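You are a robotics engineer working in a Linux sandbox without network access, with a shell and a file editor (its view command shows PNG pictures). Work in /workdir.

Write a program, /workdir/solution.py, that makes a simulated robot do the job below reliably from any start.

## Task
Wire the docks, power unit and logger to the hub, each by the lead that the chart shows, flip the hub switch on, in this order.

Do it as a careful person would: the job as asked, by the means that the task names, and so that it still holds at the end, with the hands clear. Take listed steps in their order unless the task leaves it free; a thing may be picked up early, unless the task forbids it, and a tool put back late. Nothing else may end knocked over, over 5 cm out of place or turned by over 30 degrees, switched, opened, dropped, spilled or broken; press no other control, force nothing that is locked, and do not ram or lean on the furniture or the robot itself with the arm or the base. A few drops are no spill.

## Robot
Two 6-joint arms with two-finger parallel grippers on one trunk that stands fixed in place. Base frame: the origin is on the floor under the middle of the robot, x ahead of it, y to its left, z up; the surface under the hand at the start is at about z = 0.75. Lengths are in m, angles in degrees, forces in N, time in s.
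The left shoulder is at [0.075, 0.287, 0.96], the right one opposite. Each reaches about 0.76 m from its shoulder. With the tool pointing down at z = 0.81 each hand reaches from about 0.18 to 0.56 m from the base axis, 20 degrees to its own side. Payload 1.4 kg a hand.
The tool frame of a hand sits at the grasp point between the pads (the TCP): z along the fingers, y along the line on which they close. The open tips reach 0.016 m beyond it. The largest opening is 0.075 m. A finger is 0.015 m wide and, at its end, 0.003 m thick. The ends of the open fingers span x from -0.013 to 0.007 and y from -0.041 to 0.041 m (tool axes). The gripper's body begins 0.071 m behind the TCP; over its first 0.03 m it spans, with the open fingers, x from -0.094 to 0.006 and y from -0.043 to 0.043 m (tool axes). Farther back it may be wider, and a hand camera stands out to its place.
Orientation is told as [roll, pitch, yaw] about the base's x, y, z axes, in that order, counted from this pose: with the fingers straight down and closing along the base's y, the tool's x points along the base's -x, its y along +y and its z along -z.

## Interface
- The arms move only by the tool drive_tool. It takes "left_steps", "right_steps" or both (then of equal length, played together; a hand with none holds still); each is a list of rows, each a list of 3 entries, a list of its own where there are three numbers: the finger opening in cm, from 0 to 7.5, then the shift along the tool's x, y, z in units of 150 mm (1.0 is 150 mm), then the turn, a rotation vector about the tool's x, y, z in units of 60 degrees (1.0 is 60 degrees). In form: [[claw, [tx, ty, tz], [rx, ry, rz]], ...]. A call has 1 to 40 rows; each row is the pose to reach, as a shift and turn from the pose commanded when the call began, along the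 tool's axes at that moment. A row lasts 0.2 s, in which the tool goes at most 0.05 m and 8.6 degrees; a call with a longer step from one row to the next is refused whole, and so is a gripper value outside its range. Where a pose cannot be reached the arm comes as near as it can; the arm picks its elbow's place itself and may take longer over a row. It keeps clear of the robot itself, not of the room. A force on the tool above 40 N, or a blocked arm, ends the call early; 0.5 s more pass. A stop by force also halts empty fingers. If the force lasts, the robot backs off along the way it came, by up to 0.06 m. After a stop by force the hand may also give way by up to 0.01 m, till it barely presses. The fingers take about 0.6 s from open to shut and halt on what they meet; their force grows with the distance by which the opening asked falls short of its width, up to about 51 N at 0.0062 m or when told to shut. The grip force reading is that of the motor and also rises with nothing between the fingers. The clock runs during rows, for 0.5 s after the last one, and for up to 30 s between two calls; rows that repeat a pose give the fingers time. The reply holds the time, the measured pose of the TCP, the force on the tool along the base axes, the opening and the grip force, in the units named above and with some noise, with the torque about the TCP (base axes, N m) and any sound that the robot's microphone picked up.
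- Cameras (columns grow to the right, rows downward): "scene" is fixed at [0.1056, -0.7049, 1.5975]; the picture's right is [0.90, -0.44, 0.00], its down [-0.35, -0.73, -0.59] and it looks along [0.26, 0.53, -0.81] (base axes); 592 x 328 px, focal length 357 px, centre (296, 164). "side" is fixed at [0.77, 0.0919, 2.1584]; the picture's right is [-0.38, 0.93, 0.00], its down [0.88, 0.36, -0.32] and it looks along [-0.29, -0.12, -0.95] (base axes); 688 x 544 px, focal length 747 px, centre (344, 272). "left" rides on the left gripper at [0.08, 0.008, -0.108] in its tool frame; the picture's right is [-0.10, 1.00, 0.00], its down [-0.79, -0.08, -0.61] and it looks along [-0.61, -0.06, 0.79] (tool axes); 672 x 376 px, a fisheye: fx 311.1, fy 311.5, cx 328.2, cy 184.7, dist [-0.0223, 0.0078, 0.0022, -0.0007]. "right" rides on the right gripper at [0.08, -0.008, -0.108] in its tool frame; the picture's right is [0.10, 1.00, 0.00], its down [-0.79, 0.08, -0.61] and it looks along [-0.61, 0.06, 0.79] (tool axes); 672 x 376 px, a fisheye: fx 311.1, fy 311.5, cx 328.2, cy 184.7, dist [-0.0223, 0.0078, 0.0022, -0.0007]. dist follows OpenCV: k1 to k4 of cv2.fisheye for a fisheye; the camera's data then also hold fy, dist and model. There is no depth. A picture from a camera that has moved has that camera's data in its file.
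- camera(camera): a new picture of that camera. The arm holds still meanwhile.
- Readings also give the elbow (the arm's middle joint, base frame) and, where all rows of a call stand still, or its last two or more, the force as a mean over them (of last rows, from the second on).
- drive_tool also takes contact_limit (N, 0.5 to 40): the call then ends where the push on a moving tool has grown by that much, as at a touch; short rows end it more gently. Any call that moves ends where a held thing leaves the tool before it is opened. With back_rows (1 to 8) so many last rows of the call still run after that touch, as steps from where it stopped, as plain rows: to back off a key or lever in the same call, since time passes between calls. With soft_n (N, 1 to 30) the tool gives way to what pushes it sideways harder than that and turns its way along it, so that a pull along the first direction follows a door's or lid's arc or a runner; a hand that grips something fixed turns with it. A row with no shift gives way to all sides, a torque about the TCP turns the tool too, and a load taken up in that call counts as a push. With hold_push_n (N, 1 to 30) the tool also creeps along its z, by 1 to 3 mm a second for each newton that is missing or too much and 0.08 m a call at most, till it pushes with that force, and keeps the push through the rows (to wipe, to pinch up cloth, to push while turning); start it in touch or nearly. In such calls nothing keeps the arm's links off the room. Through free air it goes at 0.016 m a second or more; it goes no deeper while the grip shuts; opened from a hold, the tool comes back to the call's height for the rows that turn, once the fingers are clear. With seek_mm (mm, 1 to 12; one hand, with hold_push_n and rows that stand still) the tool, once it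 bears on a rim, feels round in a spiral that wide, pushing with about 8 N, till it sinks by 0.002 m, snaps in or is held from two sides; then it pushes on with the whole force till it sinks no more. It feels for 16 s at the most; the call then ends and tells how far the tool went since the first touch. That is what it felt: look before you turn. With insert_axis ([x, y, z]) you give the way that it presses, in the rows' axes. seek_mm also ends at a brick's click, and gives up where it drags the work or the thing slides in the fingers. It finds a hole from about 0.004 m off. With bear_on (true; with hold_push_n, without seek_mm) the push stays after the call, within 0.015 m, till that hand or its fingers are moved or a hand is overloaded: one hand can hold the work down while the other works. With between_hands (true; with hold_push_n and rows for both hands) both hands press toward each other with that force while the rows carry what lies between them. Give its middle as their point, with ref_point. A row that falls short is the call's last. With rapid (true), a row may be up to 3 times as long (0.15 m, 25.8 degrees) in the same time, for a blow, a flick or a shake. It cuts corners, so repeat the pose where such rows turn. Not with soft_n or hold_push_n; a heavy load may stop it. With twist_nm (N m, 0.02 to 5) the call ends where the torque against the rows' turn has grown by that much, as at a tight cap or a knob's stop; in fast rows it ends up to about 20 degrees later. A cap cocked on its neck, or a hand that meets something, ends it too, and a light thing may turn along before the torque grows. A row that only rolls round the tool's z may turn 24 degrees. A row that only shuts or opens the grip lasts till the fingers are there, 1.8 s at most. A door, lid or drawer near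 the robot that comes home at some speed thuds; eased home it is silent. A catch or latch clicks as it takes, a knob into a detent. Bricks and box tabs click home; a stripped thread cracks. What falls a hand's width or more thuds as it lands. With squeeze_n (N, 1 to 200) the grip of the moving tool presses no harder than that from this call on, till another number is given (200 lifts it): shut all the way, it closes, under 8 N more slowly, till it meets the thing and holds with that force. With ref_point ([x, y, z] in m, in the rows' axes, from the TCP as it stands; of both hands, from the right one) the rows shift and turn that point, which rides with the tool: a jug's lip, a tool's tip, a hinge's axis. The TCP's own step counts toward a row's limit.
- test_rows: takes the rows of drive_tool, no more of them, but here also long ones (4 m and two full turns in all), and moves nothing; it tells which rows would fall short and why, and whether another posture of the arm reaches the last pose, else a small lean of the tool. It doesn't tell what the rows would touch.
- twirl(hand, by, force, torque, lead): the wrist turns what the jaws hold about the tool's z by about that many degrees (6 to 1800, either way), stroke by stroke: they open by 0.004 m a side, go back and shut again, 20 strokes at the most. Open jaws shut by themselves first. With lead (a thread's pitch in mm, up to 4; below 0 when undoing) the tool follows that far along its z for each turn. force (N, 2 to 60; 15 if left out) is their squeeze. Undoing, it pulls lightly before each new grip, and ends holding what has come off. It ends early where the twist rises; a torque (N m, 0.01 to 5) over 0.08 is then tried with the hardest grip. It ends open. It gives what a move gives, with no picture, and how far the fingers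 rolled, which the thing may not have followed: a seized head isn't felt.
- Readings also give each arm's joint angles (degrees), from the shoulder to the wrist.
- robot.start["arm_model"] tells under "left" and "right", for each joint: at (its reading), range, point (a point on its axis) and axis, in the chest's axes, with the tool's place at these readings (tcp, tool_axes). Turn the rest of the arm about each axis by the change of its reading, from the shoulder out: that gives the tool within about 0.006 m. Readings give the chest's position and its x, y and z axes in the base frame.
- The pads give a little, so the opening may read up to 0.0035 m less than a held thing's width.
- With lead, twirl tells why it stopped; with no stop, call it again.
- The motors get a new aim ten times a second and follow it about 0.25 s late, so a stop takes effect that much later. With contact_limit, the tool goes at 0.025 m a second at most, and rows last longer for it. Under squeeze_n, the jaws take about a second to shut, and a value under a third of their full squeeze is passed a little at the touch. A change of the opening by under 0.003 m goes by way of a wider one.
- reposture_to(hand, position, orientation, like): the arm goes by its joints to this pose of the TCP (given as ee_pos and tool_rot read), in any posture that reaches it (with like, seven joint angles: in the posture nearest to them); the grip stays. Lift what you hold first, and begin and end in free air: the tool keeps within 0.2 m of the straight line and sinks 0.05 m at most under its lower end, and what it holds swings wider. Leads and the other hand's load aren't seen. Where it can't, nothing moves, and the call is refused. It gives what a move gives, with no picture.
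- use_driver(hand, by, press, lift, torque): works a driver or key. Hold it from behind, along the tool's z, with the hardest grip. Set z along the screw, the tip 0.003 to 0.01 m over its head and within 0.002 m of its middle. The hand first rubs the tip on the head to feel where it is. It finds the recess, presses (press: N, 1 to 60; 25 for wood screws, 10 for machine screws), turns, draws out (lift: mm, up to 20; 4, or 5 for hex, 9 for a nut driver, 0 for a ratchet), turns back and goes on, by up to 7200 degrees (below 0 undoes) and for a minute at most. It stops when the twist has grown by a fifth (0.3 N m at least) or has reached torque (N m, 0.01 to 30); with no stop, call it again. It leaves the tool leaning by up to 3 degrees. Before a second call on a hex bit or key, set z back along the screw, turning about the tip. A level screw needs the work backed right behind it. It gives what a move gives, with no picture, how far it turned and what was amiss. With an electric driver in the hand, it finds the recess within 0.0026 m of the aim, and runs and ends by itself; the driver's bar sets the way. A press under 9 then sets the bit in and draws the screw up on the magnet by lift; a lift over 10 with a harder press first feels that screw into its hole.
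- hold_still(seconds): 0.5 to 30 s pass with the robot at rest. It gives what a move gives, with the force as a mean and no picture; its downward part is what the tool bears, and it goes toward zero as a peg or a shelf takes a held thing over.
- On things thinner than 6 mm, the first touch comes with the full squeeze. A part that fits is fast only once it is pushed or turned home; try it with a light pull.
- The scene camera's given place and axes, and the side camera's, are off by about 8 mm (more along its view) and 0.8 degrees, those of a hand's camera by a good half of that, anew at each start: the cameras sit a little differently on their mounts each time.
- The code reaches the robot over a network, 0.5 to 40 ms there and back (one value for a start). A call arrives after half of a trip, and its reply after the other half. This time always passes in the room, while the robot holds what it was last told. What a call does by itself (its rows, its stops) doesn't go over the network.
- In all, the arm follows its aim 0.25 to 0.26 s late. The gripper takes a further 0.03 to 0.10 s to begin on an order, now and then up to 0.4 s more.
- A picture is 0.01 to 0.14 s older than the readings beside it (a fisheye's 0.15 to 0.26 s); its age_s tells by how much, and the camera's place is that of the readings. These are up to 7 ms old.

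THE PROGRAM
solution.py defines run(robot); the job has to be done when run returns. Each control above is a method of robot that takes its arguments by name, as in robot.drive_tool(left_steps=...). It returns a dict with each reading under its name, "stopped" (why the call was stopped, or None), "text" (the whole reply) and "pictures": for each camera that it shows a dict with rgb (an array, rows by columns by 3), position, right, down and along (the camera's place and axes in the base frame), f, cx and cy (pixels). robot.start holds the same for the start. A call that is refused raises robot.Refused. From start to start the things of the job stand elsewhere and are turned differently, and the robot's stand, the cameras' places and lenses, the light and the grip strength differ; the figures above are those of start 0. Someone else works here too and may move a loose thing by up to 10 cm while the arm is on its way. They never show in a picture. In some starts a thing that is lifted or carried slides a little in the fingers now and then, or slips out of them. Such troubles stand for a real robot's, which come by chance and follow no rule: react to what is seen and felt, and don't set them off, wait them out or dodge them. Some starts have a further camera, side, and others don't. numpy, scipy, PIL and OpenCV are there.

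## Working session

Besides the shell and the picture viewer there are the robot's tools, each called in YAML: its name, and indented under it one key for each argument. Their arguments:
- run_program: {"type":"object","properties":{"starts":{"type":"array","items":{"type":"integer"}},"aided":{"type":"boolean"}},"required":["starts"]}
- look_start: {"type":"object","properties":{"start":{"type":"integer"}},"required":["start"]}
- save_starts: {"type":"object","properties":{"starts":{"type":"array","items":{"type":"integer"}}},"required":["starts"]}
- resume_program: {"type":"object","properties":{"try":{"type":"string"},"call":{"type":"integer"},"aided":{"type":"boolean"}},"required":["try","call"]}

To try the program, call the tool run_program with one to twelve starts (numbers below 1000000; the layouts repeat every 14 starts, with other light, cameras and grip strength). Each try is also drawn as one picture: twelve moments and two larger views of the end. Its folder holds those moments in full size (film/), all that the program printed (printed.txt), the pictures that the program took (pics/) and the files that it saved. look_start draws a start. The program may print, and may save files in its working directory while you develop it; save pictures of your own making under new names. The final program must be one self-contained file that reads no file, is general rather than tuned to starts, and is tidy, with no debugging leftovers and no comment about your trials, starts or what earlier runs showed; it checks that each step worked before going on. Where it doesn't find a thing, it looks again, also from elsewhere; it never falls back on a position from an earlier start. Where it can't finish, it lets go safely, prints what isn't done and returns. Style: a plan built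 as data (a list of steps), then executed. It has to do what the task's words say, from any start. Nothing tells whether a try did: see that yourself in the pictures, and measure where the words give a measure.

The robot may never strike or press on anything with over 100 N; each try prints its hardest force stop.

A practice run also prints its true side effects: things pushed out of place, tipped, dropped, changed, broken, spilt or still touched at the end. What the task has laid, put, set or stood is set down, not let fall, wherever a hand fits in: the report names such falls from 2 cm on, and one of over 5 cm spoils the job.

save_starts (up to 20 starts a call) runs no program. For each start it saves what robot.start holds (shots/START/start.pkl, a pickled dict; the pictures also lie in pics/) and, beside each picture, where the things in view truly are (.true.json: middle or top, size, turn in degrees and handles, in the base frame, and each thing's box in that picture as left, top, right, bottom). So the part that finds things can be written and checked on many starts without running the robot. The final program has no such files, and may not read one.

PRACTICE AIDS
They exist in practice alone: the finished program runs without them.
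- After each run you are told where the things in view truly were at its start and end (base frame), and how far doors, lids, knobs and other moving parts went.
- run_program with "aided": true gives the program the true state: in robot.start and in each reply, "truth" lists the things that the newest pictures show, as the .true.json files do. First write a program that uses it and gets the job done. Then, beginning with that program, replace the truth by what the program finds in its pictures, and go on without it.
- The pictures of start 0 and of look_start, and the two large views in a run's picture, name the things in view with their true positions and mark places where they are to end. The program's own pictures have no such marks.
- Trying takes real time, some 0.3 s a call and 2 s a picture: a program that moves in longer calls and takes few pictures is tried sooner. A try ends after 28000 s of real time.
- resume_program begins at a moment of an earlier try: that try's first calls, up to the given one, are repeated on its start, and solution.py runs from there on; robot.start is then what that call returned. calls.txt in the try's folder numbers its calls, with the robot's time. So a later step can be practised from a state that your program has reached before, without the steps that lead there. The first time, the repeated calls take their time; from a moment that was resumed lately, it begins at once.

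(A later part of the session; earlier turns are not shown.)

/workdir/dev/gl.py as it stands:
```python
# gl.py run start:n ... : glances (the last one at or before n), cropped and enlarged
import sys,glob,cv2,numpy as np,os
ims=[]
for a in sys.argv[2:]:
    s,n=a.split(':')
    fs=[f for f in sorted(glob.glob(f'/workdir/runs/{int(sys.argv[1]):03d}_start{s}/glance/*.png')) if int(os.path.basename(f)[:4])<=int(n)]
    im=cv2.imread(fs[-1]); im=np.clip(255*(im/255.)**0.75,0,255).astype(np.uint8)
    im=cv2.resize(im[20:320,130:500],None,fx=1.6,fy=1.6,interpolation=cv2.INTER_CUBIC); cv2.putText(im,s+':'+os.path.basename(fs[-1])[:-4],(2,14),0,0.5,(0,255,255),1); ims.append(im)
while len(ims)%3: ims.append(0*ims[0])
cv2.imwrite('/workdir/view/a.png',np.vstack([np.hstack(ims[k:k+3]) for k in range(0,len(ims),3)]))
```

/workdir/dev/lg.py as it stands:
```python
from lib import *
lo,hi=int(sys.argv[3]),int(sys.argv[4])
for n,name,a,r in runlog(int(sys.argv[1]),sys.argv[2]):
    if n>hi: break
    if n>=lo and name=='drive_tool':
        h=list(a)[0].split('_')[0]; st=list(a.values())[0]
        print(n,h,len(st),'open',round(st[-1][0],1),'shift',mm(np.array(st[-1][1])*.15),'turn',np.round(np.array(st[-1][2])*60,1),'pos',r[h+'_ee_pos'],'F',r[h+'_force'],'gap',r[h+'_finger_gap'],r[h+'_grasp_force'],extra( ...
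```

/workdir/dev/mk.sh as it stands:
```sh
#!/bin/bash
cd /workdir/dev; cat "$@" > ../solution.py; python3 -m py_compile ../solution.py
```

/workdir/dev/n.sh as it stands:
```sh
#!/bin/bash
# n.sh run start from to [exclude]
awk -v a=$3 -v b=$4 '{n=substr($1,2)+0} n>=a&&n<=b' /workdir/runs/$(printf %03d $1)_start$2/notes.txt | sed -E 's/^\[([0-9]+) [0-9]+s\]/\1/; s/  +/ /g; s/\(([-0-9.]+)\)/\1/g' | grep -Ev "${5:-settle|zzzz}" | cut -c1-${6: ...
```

```bash
cd /workdir/dev; cat > pk.py <<'EOF'
import sys,glob,re,numpy as np
rows=[]
for d in sorted(sum([glob.glob(f'/workdir/runs/{int(r):03d}_start*') for r in sys.argv[1:]],[])):
    L=[l.rstrip() for l in open(d+'/notes.txt')]; kind=None
    for i,l in enumerate(L):
        if '] inspect' in l: kind=l.split()[3]
        if '] plan ' in l: plan=l
        if '] pregrasp' in l:
            v=[float(x) for x in re.findall(r'-?\d+\.?\d*',l.split('pregrasp')[1])]
            nxt=L[i+1:i+12]; g=[k for k,x in enumerate(nxt) if '] gap' in x]
            if not g or any('TROUBLE' in x for x in nxt[:g[0]]): continue
            gap=float(nxt[g[0]].split()[-1]); bad=len(nxt)>g[0]+1 and 'TROUBLE' in nxt[g[0]+1]
            at=[float(x) for x in re.findall(r'-?\d+\.?\d*',nxt[g[0]-1].split('at grasp')[1])] if 'at grasp' in nxt[g[0]-1] else [0]*6
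            rows.append(dict(run=d[-11:],n=l.split()[0][1:],kind=kind,z=v[2],dip=v[4],proll=v[5],slant=v[8],station=v[11],open=v[12],troll=v[13],gap=gap,bad=bad,at=at[:3],cost=float(re.search(r'start (\S+)',plan)[1])))
print(len(rows),sum(r['bad'] for r in rows))
for name,f in (('flat',lambda r:abs(r['dip'])<8),('dip8-20',lambda r:8<=abs(r['dip'])<20),('dip20+',lambda r:abs(r['dip'])>=20)):
    for sn,g in (('front',lambda r:r['station']>-8),('rear',lambda r:r['station']<=-8)):
        R=[r for r in rows if f(r) and g(r)]; print(name,sn,len(R),sum(r['bad'] for r in R))
for r in sorted(rows,key=lambda r:(r['bad'],r['dip'])):
    if r['bad'] or r['dip']>=24: print(*[f"{k}={v}" if k not in('run','n','kind') else v for k,v in r.items() if k!='bad'],'BAD'*r['bad'])
EOF
python3 pk.py 33 37 38 | cut -c5-190
```

```text
23
 front 99 4
 rear 69 1
-20 front 24 7
-20 rear 24 6
0+ front 20 2
0+ rear 17 3
start40 1016 barrel z=11.9 dip=24.1 proll=2.3 slant=58.0 station=-18.9 open=30.9 troll=1.0 gap=9.7 at=[1.3, -0.8, 1.7] cost=2.4 
start23 160 USB-C z=12.8 dip=25.4 proll=64.5 slant=90.0 station=3.0 open=23.6 troll=-0.0 gap=6.9 at=[1.7, -0.9, 0.2] cost=1.0 
start36 397 USB-C z=12.0 dip=25.8 proll=3.6 slant=72.0 station=-25.0 open=28.2 troll=-1.0 gap=11.8 at=[0.9, 1.3, 2.1] cost=3.6 
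start37 847 USB-C z=11.6 dip=26.4 proll=63.3 slant=90.0 station=-23.0 open=23.3 troll=5.0 gap=6.8 at=[-0.6, 0.6, 0.4] cost=0.5 
start29 694 USB-C z=12.4 dip=26.6 proll=62.5 slant=90.0 station=-23.0 open=23.1 troll=-6.0 gap=6.9 at=[-0.1, 0.5, 0.0] cost=0.4 
start29 921 barrel z=12.5 dip=26.7 proll=7.0 slant=58.0 station=-18.7 open=34.0 troll=-1.0 gap=9.9 at=[0.1, -0.7, 0.3] cost=3.1 
start24 883 barrel z=13.5 dip=27.4 proll=-5.4 slant=90.0 station=-23.0 open=25.8 troll=6.0 gap=9.9 at=[0.9, 0.5, 1.3] cost=0.9 
start26 1258 USB-C z=12.3 dip=27.9 proll=61.9 slant=58.0 station=-17.0 open=27.7 troll=0.0 gap=6.9 at=[-1.0, 1.1, 3.3] cost=2.1 
start35 360 USB-C z=10.3 dip=28.2 proll=3.5 slant=52.0 station=-27.0 open=28.2 troll=-1.0 gap=12.2 at=[-1.0, -0.9, -1.1] cost=1.4 
start34 169 USB-C z=9.9 dip=28.4 proll=-1.4 slant=90.0 station=-1.0 open=27.7 troll=1.0 gap=11.9 at=[0.5, -0.4, -0.4] cost=0.8 
start25 391 USB-C z=13.3 dip=29.2 proll=60.5 slant=90.0 station=3.0 open=23.2 troll=-3.0 gap=7.0 at=[-0.8, 1.8, -2.3] cost=0.8 
start31 175 USB-C z=13.3 dip=29.3 proll=60.3 slant=90.0 station=3.0 open=23.8 troll=-1.0 gap=6.8 at=[-0.2, -0.3, 0.5] cost=0.9 
start31 943 barrel z=13.4 dip=30.1 proll=7.7 slant=58.0 station=-17.0 open=27.3 troll=-18.0 gap=9.7 at=[0.6, 0.0, 0.5] cost=3.1 
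start24 669 USB-C z=13.4 dip=30.8 proll=-53.4 slant=90.0 station=-23.0 open=23.7 troll=-21.0 gap=6.8 at=[1.0, -0.1, 0.6] cost=0.7 
start27 152 USB-C z=14.0 dip=31.1 proll=58.8 slant=90.0 station=3.0 open=23.1 troll=2.0 gap=7.0 at=[-0.7, 0.2, -2.3] cost=0.8 
start29 161 USB-C z=14.7 dip=33.6 proll=41.7 slant=90.0 station=3.0 open=16.8 troll=-22.0 gap=6.9 at=[-0.5, 0.4, -0.7] cost=2.7 
start41 153 USB-C z=14.5 dip=34.8 proll=50.6 slant=90.0 station=3.0 open=18.5 troll=-14.0 gap=7.1 at=[-1.2, 0.2, -0.9] cost=1.7 
start23 1977 barrel z=14.9 dip=35.5 proll=4.4 slant=90.0 station=1.0 open=26.7 troll=-1.0 gap=9.9 at=[0.6, -0.2, 1.0] cost=1.3 
start41 317 USB-C z=15.0 dip=35.8 proll=52.7 slant=90.0 station=3.0 open=23.2 troll=-10.0 gap=6.8 at=[-1.9, 1.4, -2.8] cost=0.7 
start35 188 USB-C z=17.4 dip=40.9 proll=-30.3 slant=90.0 station=-23.0 open=28.2 troll=-27.0 gap=11.8 at=[0.7, 0.3, 0.8] cost=4.4 
start36 169 USB-C z=16.3 dip=48.5 proll=-21.1 slant=70.0 station=1.0 open=23.8 troll=-14.0 gap=12.0 at=[1.8, -0.6, 1.3] cost=2.2 
start36 940 USB-C z=11.6 dip=-5.5 proll=11.7 slant=82.0 station=-21.3 open=33.2 troll=-1.0 gap=0.0 at=[-0.5, 0.4, 2.8] cost=21.4 BAD
start36 1303 USB-A z=31.9 dip=-1.9 proll=-12.4 slant=123.0 station=-3.0 open=31.8 troll=23.0 gap=16.8 at=[0.8, 0.0, 2.2] cost=5.7 BAD
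start33 1257 USB-B z=6.4 dip=-1.4 proll=-1.7 slant=123.0 station=-3.0 open=30.1 troll=1.0 gap=0.0 at=[-12.9, 20.8, -2.1] cost=3.7 BAD
start40 1070 USB-B z=7.8 dip=-0.8 proll=23.5 slant=123.0 station=-1.0 open=25.2 troll=23.0 gap=0.0 at=[-0.3, -0.5, 0.2] cost=3.2 BAD
start30 1058 USB-B z=7.6 dip=1.4 proll=-2.1 slant=123.0 station=-1.0 open=30.0 troll=2.0 gap=11.0 at=[-1.4, -0.2, -0.2] cost=1.0 BAD
start34 891 barrel z=9.9 dip=11.2 proll=-0.0 slant=90.0 station=1.0 open=27.6 troll=-11.0 gap=13.6 at=[-1.9, 0.5, 1.6] cost=1.3 BAD
start33 954 barrel z=12.4 dip=12.4 proll=0.1 slant=108.0 station=3.0 open=25.7 troll=-0.0 gap=13.9 at=[-1.9, 0.1, -1.4] cost=1.4 BAD
start41 628 USB-C z=12.4 dip=13.2 proll=-14.3 slant=90.0 station=-23.0 open=28.2 troll=-19.0 gap=0.0 at=[2.2, 0.3, 1.9] cost=0.7 BAD
start23 407 USB-C z=9.5 dip=13.6 proll=76.4 slant=90.0 station=3.0 open=23.2 troll=1.0 gap=11.8 at=[-1.0, 1.0, -1.9] cost=0.7 BAD
start35 931 barrel z=10.2 dip=13.6 proll=0.3 slant=108.0 station=1.0 open=25.8 troll=1.0 gap=14.1 at=[-1.9, 0.0, -0.8] cost=0.9 BAD
start50 367 USB-C z=9.5 dip=13.7 proll=44.5 slant=72.0 station=-25.0 open=27.3 troll=20.0 gap=13.4 at=[0.2, -0.3, 1.5] cost=5.3 BAD
start50 391 USB-C z=9.3 dip=14.6 proll=41.7 slant=72.0 station=-23.0 open=28.8 troll=-30.0 gap=13.7 at=[2.5, -0.4, -0.0] cost=1.2 BAD
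start32 476 USB-C z=10.3 dip=15.5 proll=32.6 slant=90.0 station=3.0 open=16.5 troll=-45.0 gap=0.0 at=[0.1, 0.6, 2.5] cost=2.9 BAD
start33 982 barrel z=12.2 dip=15.8 proll=-2.0 slant=91.0 station=1.0 open=28.4 troll=-11.0 gap=13.4 at=[0.5, -0.6, 0.2] cost=2.1 BAD
start50 1035 USB-A z=9.4 dip=17.4 proll=-6.0 slant=64.0 station=-18.7 open=37.5 troll=-18.0 gap=0.0 at=[6.7, 0.1, 5.9] cost=8.7 BAD
start36 1070 USB-A z=9.6 dip=18.4 proll=-2.9 slant=58.0 station=-18.8 open=36.2 troll=-1.0 gap=0.0 at=[0, 0, 0] cost=7.6 BAD
start33 926 barrel z=9.9 dip=18.5 proll=2.5 slant=90.0 station=-1.0 open=26.1 troll=-0.0 gap=13.9 at=[-3.1, 2.1, -1.1] cost=0.9 BAD
start41 849 barrel z=10.9 dip=19.1 proll=1.5 slant=62.0 station=-20.7 open=32.6 troll=-12.0 gap=13.9 at=[0.2, 1.0, 0.5] cost=2.7 BAD
start37 455 USB-A z=14.6 dip=23.5 proll=65.3 slant=59.0 station=-18.6 open=32.3 troll=-6.0 gap=1.8 at=[0.7, -0.8, -0.2] cost=8.2 BAD
start26 1779 barrel z=11.8 dip=25.3 proll=0.6 slant=62.0 station=-20.8 open=32.0 troll=-13.0 gap=5.0 at=[-0.0, -0.6, -0.3] cost=3.5 BAD
start29 893 barrel z=13.7 dip=31.8 proll=5.3 slant=58.0 station=-17.0 open=27.7 troll=-19.0 gap=13.2 at=[-2.6, 0.3, -0.3] cost=2.2 BAD
start40 158 USB-C z=13.8 dip=35.7 proll=-30.3 slant=70.0 station=3.0 open=28.1 troll=-27.0 gap=0.0 at=[0.1, 0.5, 0.1] cost=1.2 BAD
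start39 328 USB-C z=15.3 dip=39.2 proll=-33.0 slant=93.0 station=2.9 open=28.2 troll=24.0 gap=1.2 at=[-0.4, 0.0, 0.0] cost=3.0 BAD
```

```bash
cd /workdir/dev; ./n.sh 38 33 1245 1272 'xxx' 200 | tail -14;  python3 lg.py 38 33 1255 1270 | cut -c1-180; ./n.sh 38 50 1030 1050 'way out' 200; ./n.sh 38 33 1335 1362 'xxx' 200; python3 gl.py 38 33:1269 50:1050 33:1345 33:1360 33:1105 33:1607
```

```text
1247 right travel [-109.8 -80.2 79.8] 12 1.0 [0. 0.] 0.0
1250 inspect USB-B [-73.5 -80.6 6.7] yaw -3.3 dip 1.3 roll -7.9 [75] [[0.2, 0.63], [-0.17, 0.56]] (109, 0.79)
1250 plan left 1 14.8 start 3.7 seat 5.2 twist 0 25 7 1 ('left', (123, 1, -3.0), (35, 0, -27.0), 0.4, 1.7, 1.7)
1250 right way out 0 0 [0. 0.]
1250 right travel [-187. -195.6 249.4] 16 1.1 [0. 0.] 0.0
1252 left way out 0 0 [0. 0.]
1252 left travel [-78. -30.9 68.4] 58 3.3 [0. 0.6] 0.6
1257 pregrasp [-73.6 -80.7 6.4] yaw -2.6 dip -1.4 roll -1.7 [0.36 0.56] grip slant 123.0 [ 0. 0. -3.] 30.1 roll 1.0
1263 left settle [-9. 6.7 -1.7] [-8.4 13.1 -8.7] [-11.8 15. -14.3] [-0.08 2.5 -2.5 2.5 -0.05 0.01]
1265 left settle [-12.7 18.9 -5.6] [ 0.04 2.5 -2.5 2.5 -0.08 -0.1 ]
1267 at grasp [-12.9 20.8 -2.1]mm [1.8 1.4 0.5]deg
1268 gap 0.0
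1268 TROUBLE the fingers are 0.0 mm apart, which does not fit the plug
1272 left way out 0 6 [38.1 0. ]
1256 left 1 open 3.0 shift [-1.7  1.7 -1.1] turn [-0.1 -0.4  0.2] pos [0.4114, -0.1674, 0.8193] F [-1.2, 1.9, -0.8] gap 0.0299 0.0 
1259 left 10 open 3.0 shift [ 4.2 -3.5 41.8] turn [ 4.9  2.6 -3.8] pos [0.4093, -0.1862, 0.7794] F [-1.8, 3.0, 0.1] gap 0.0299 0.1 
1261 left 8 open 3.0 shift [ 9.1 -2.2  5. ] turn [ 0.7  1.2 -0.6] pos [0.4099, -0.1799, 0.7726] F [-2.7, 1.3, 0.4] gap 0.0299 0.0 
1263 left 8 open 3.0 shift [ 4.4 -3.4  3.5] turn [ 0.7  0.7 -0.2] pos [0.4066, -0.1781, 0.7671] F [-3.0, 2.3, 0.5] gap 0.0299 0.1 
1265 left 7 open 3.0 shift [ 2.  -2.   9.8] turn [-0.   0.  -0.1] pos [0.4057, -0.18, 0.7665] F [1.1, 0.3, 2.0] gap 0.0299 0.1 
1267 left 3 open 3.0 shift [12.9 -6.9 12.9] turn [ 1.1  1.9 -0.6] pos [0.4054, -0.18, 0.7662] F [0.6, 0.5, 5.4] gap 0.0299 0.1 
1268 left 2 open 0 shift [0. 0. 0.] turn [0. 0. 0.] pos [0.405, -0.1813, 0.7658] F [-0.1, 1.1, 5.8] gap 0.0 44.7 
1270 left 2 open 2.0 shift [0. 0. 0.] turn [0. 0. 0.] pos [0.4118, -0.1826, 0.7659] F [0.5, 0.9, 3.8] gap 0.0198 0.0 
1030 left travel [-99.9 425.2 253.2] 74 1.8 [0. 0.] 0.0
1032 right travel [-98.2 -0.3 78.1] 40 3.2 [0. 1.4] 1.4
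1035 pregrasp [-113.7 -25.4 9.4] yaw 94.6 dip 17.4 roll -6.0 [0.89 0.52] grip slant 64.0 [ 1.8 -0.3 -18.7] 37.5 roll -18.0
1041 right settle [0.5 1.1 3.8] [-2.2 -2.4 -0.5] [-1.8 -0.8 0.1] [-0.06 0.33 -0.25 -0.56 0.07 -0.19]
1043 right settle [ 2.5 -0.1 4.7] [-0.22 0.78 -0.06 -0.99 -0.62 -0.42]
1048 right settle [7. 0.1 5.9] [-0.27 1.38 0.36 -1.32 -1.81 -0.6 ]
1048 at grasp [6.7 0.1 5.9]mm [-0.6 -1.9 0.4]deg
1049 gap 0.0
1049 TROUBLE the fingers are 0.0 mm apart, which does not fit the plug
1335 measure left 11.0 [-0.4 -0.3 0.2] [-0.9 -0.6 0.8] slant 120.0 [29, 18] [[-0.27, 0.57], [-0.02, 0.49]] [(0, 0.0), (72, 0.78)]
1335 handover [inf 9.9 7.8 7.1 6.6 7.4 inf inf inf inf inf inf inf inf inf inf inf inf] 4
1337 right settle [-0.7 0. -0.2] [0. 0. 0. 0. 0. 0.]
1341 right settle [-0.1 -1.4 0.1] [-0.7 -0.2 -0.5] [ 0.12 0.16 -0.11 0.11 -0.13 0.02]
1343 taken 14.1 [-0.7 -0.3 -0.4]mm [ 0. 0.6 -0.5]deg
1348 measure right 13.9 [-0.4 0.2 0.5] [-0.9 1.6 0.7] slant 47.0 [62, 50] [[-0.19, 0.61], [-0.32, 0.5]] [(91, 0.78), (0, 0.0)]
1348 left way out 0 1 [1. 0.]
1350 plan right 0 4.8 start 0.6 seat 4.2 twist 85 6 0 0
1350 right travel [ -0.1 -93.1 110.9] 15 3.4 [0.2 1.6] 1.6
1352 robot: heard: pop
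1354 right settle [-1.2 -0.2 0.9] [-0.01 0.02 0.18 -0.46 -0.11 -0.03]
1354 watch -4.4 twist -5 [ 0.69 -0.69 -0.23] 0.6
1354 left way out 0 0 [0. 0.]
1354 left travel [-64.6 -19.4 98.5] 22 1.6 [0. 0.6] 0.6
1359 measure right 13.6 [-0.7 0.2 0.5] [ 0.5 -0.1 -0.8] slant 47.0 [77, 66, 59, 60, 17] [[-0.19, 0.64], [-0.03, 0.61]] [(53, 0.7), (59, 0.63)]
1359 aim [0.0004, 0.0008] None None refit [-0.2 0.8 -0.3] off [-1.3 1.4 12.4]
```

View /workdir/view/a.png

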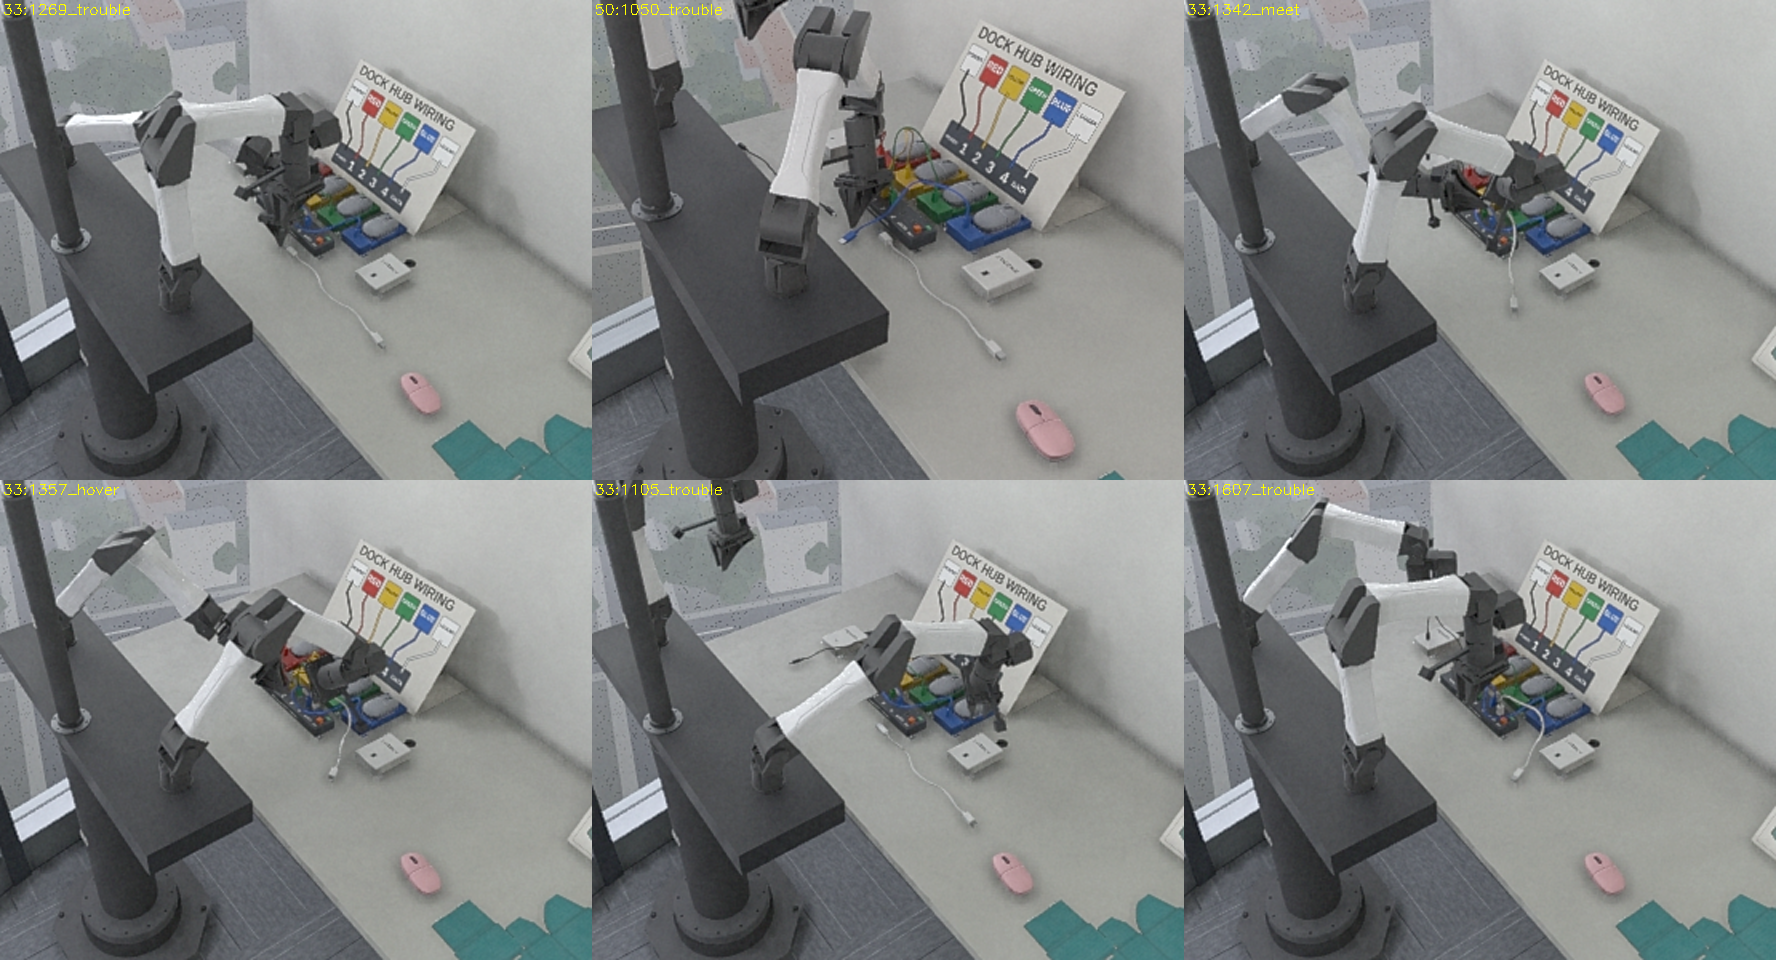

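```bash
cd /workdir; ls; wc -l src/*.py; cat src/mk.sh; cat dev/c1.py
```

```text
__pycache__
bak
dev
old
pics
runs
shots
solution.py
src
start0
view
   212 src/a_geom.py
   118 src/b_picture.py
   153 src/c_bench.py
   210 src/d_plug.py
   101 src/dbg.py
   524 src/e_arm.py
   341 src/f_plan.py
   756 src/g_job.py
  2415 total
#!/bin/bash
# mk.sh 'args of develop'
cd /workdir/src; (cat [a-z]_*.py dbg.py; echo "def run(robot):"; echo "    ${2:-pass}"; echo "    develop(robot,$1)") > ../solution.py; python3 -m py_compile ../solution.py
from ed import *
A,F,G='e_arm','f_plan','g_job'
def rep(f,a,b):
    p=f'/workdir/src/{f}.py'; s=open(p).read(); assert s.count(a)==1,(f,s.count(a),a); open(p,'w').write(s.replace(a,b))
def span(f,a,b,new):
    p=f'/workdir/src/{f}.py'; s=open(p).read(); assert s.count(a)==1,(f,a); i=s.index(a); j=s.index(b,i) if b else len(s); open(p,'w').write(s[:i]+new+s[j:])
if __name__=='__main__':
    rep(A,'OPEN = 0.075\n','LEDGE = TRUNK[:1] + [0, 0, 0, 0.04, 0, 0.025]  # what the trunk may hide from a camera\nOPEN = 0.075\n')
    rep(A,'hidden(base @ targets - 0.03 * X, base @ (tools @ LENS), TRUNK)','hidden(base @ targets, base @ (tools @ LENS), LEDGE)')
    rep(A,'box_solid(*TRUNK[0])','box_solid(*LEDGE[0])')
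    # the thicket
    rep(A,'''        return cost + sum(3 * np.exp''','''        cost = cost + 6 * self.rig.thicket(middles[..., self.HOOKS, :]).max(-1)
        return cost + sum(3 * np.exp''')
    rep(A,'''    BULKY =''','''    HOOKS = [0, 5, 13]  # the balls of the fingertips and the camera
    BULKY =''')
    span(A,'    def way_out(self):','    def back_off(self):','''    def way_out(self):
        """Postures that draw the empty fingers back along their own line, out of any loop of a lead, as far as there is room."""
        backs = np.linspace(0, 0.16, 9)
        lifts = np.repeat([0, 0.4, 1], 5)[:, None]
        leans = np.tile([0 * X, X, -X, Y, -Y], (3, 1))[:, None]
        ways = self.model.tool(self.aim_q).backed(backs).shifted((lifts * np.maximum(backs - 0.04, 0))[..., None] * Z)
        ways = ways @ Pose(R=spin(3.5 * backs[:, None] * leans))
        q = self.model.joints(ways)
        near, crowd = self.nearness(q), self.crowding(q)
        free = (self.model.room(ways) > 1) & (near < max(near[0, 0], 3) + 0.5) & (crowd < crowd[0, 0] + 3)
        caught = 0.6 * self.rig.thicket(ways.p) + np.maximum(0.11 - ball_distance(ways.p, self.rig.lead, 0), 0)
        costs = np.where(np.cumprod(free | (backs == 0), 1), caught + 0.01 * backs + 0.015 * (lifts + norm(leans)), np.inf)
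        way, end = np.unravel_index(costs.argmin(), costs.shape)
        note(self.hand, 'way out', way, end, mm(caught[way, [0, end]]))  #D
        return q[way, 1:end + 1]

''')
    rep(A,'''        self.pops = 0  # how many''','''        self.spans = NOWHERE[None, [0, 0]] * [[1], [-1]]  # both ends of each standing lead
        self.pops = 0  # how many''')
    rep(A,'''    def call(self, name, **arguments):''','''    def thicket(self, points):
        """How deep these points are in the space that the standing leads could reach."""
        return np.maximum(CORD + 0.01 - norm(points[..., None, None, :] - self.spans).sum(-1).min(-1), 0)

    def call(self, name, **arguments):''')
    rep(A,'''            before = self.load and self.twist()
''','''            before, pops = self.load and self.twist(), self.rig.pops
            sunk = self.load and self.load.sunk(self.pose @ self.load.pose)
''')
    rep(A,'''            if self.load:
                self.load.twist =''','''            if sunk:
                self.rig.pops = max(self.rig.pops - 1, pops)  # one pop is that of the plug in hand
            if self.load:
                self.load.twist =''')
    rep(A,'''    def grip(self, opening):
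        self.opening = opening
        if self.rig.call("drive_tool", **self.rows(Pose.join([self.aim] * 2)))["stopped"]:''','''    def grip(self, opening, rows=2, **squeeze):
        self.opening = opening
        if self.rig.call("drive_tool", **self.rows(Pose.join([self.aim] * rows)), **squeeze)["stopped"]:''')
    rep(F,'''    def follow(self, pose):''','''    def sunk(self, pose):
        """Whether the plug's tip is down in the socket at this pose."""
        return norm(pose @ self.plug.tip - SOCKETS[self.socket] + 0.012 * Z) < 0.011

    def follow(self, pose):''')
    rep(F,'''        costs = (slips / 40 if plug.round else (rolls + slips) / 16) ** 2 + (skews / 18) ** 2 + cramp(arm.model.room(tools))
''','''        slants = np.degrees(np.arctan2(tools.x @ pose.z, tools.z @ pose.z))
        costs = ((slips / 40 if plug.round else (rolls + slips) / 16) ** 2 + (skews / 18) ** 2
                 + ((slants - SLANTS[rows]) / 5) ** 2 + cramp(arm.model.room(tools)))
''')
    rep(F,'''            costs[usable] = (self.hold_cost_near(arm, tools, grip_gap(plug, grips[usable]) + 0.009)
                             + cramp(arm.model.room(tools.shifted(0.04 * Z))) + (np.maximum(give - 6, 0) / 2.5) ** 2)''',
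'''            costs[usable] = (self.hold_cost_near(arm, tools, grip_gap(plug, grips[usable]) + 0.009)
                             + cramp(arm.model.room(tools.shifted(0.04 * Z)))
                             + (np.maximum(give - 6, 0) / (1.8 if plug is USB_B else 2.5)) ** 2)''')
    rep(G,'''        rig.cords = np.vstack([NOWHERE, *self.arches.values()])
''','''        rig.cords = np.vstack([NOWHERE, *self.arches.values()])
        rig.spans = np.array([rig.spans[0]] + [[seat @ CORD_END for load, seat in plugs if load.colour == colour] for colour in self.arches])
''')
    # inspection
    rep(G,'''            if framed(pictures[-1]) and (fill[-1] < least_fill or sharpness[-1] < LEAST_SHARPNESS - leniency):
                break
''','''            if framed(pictures[-1]) and (fill[-1] < least_fill or sharpness[-1] < LEAST_SHARPNESS - leniency):
                if convincing is None:
                    break
                pose, pictures, convincing = convincing, pictures[::-1], None
            elif framed(pictures[-1]) and sharpness[-1] > 0.57:
                convincing = pose
''')
```

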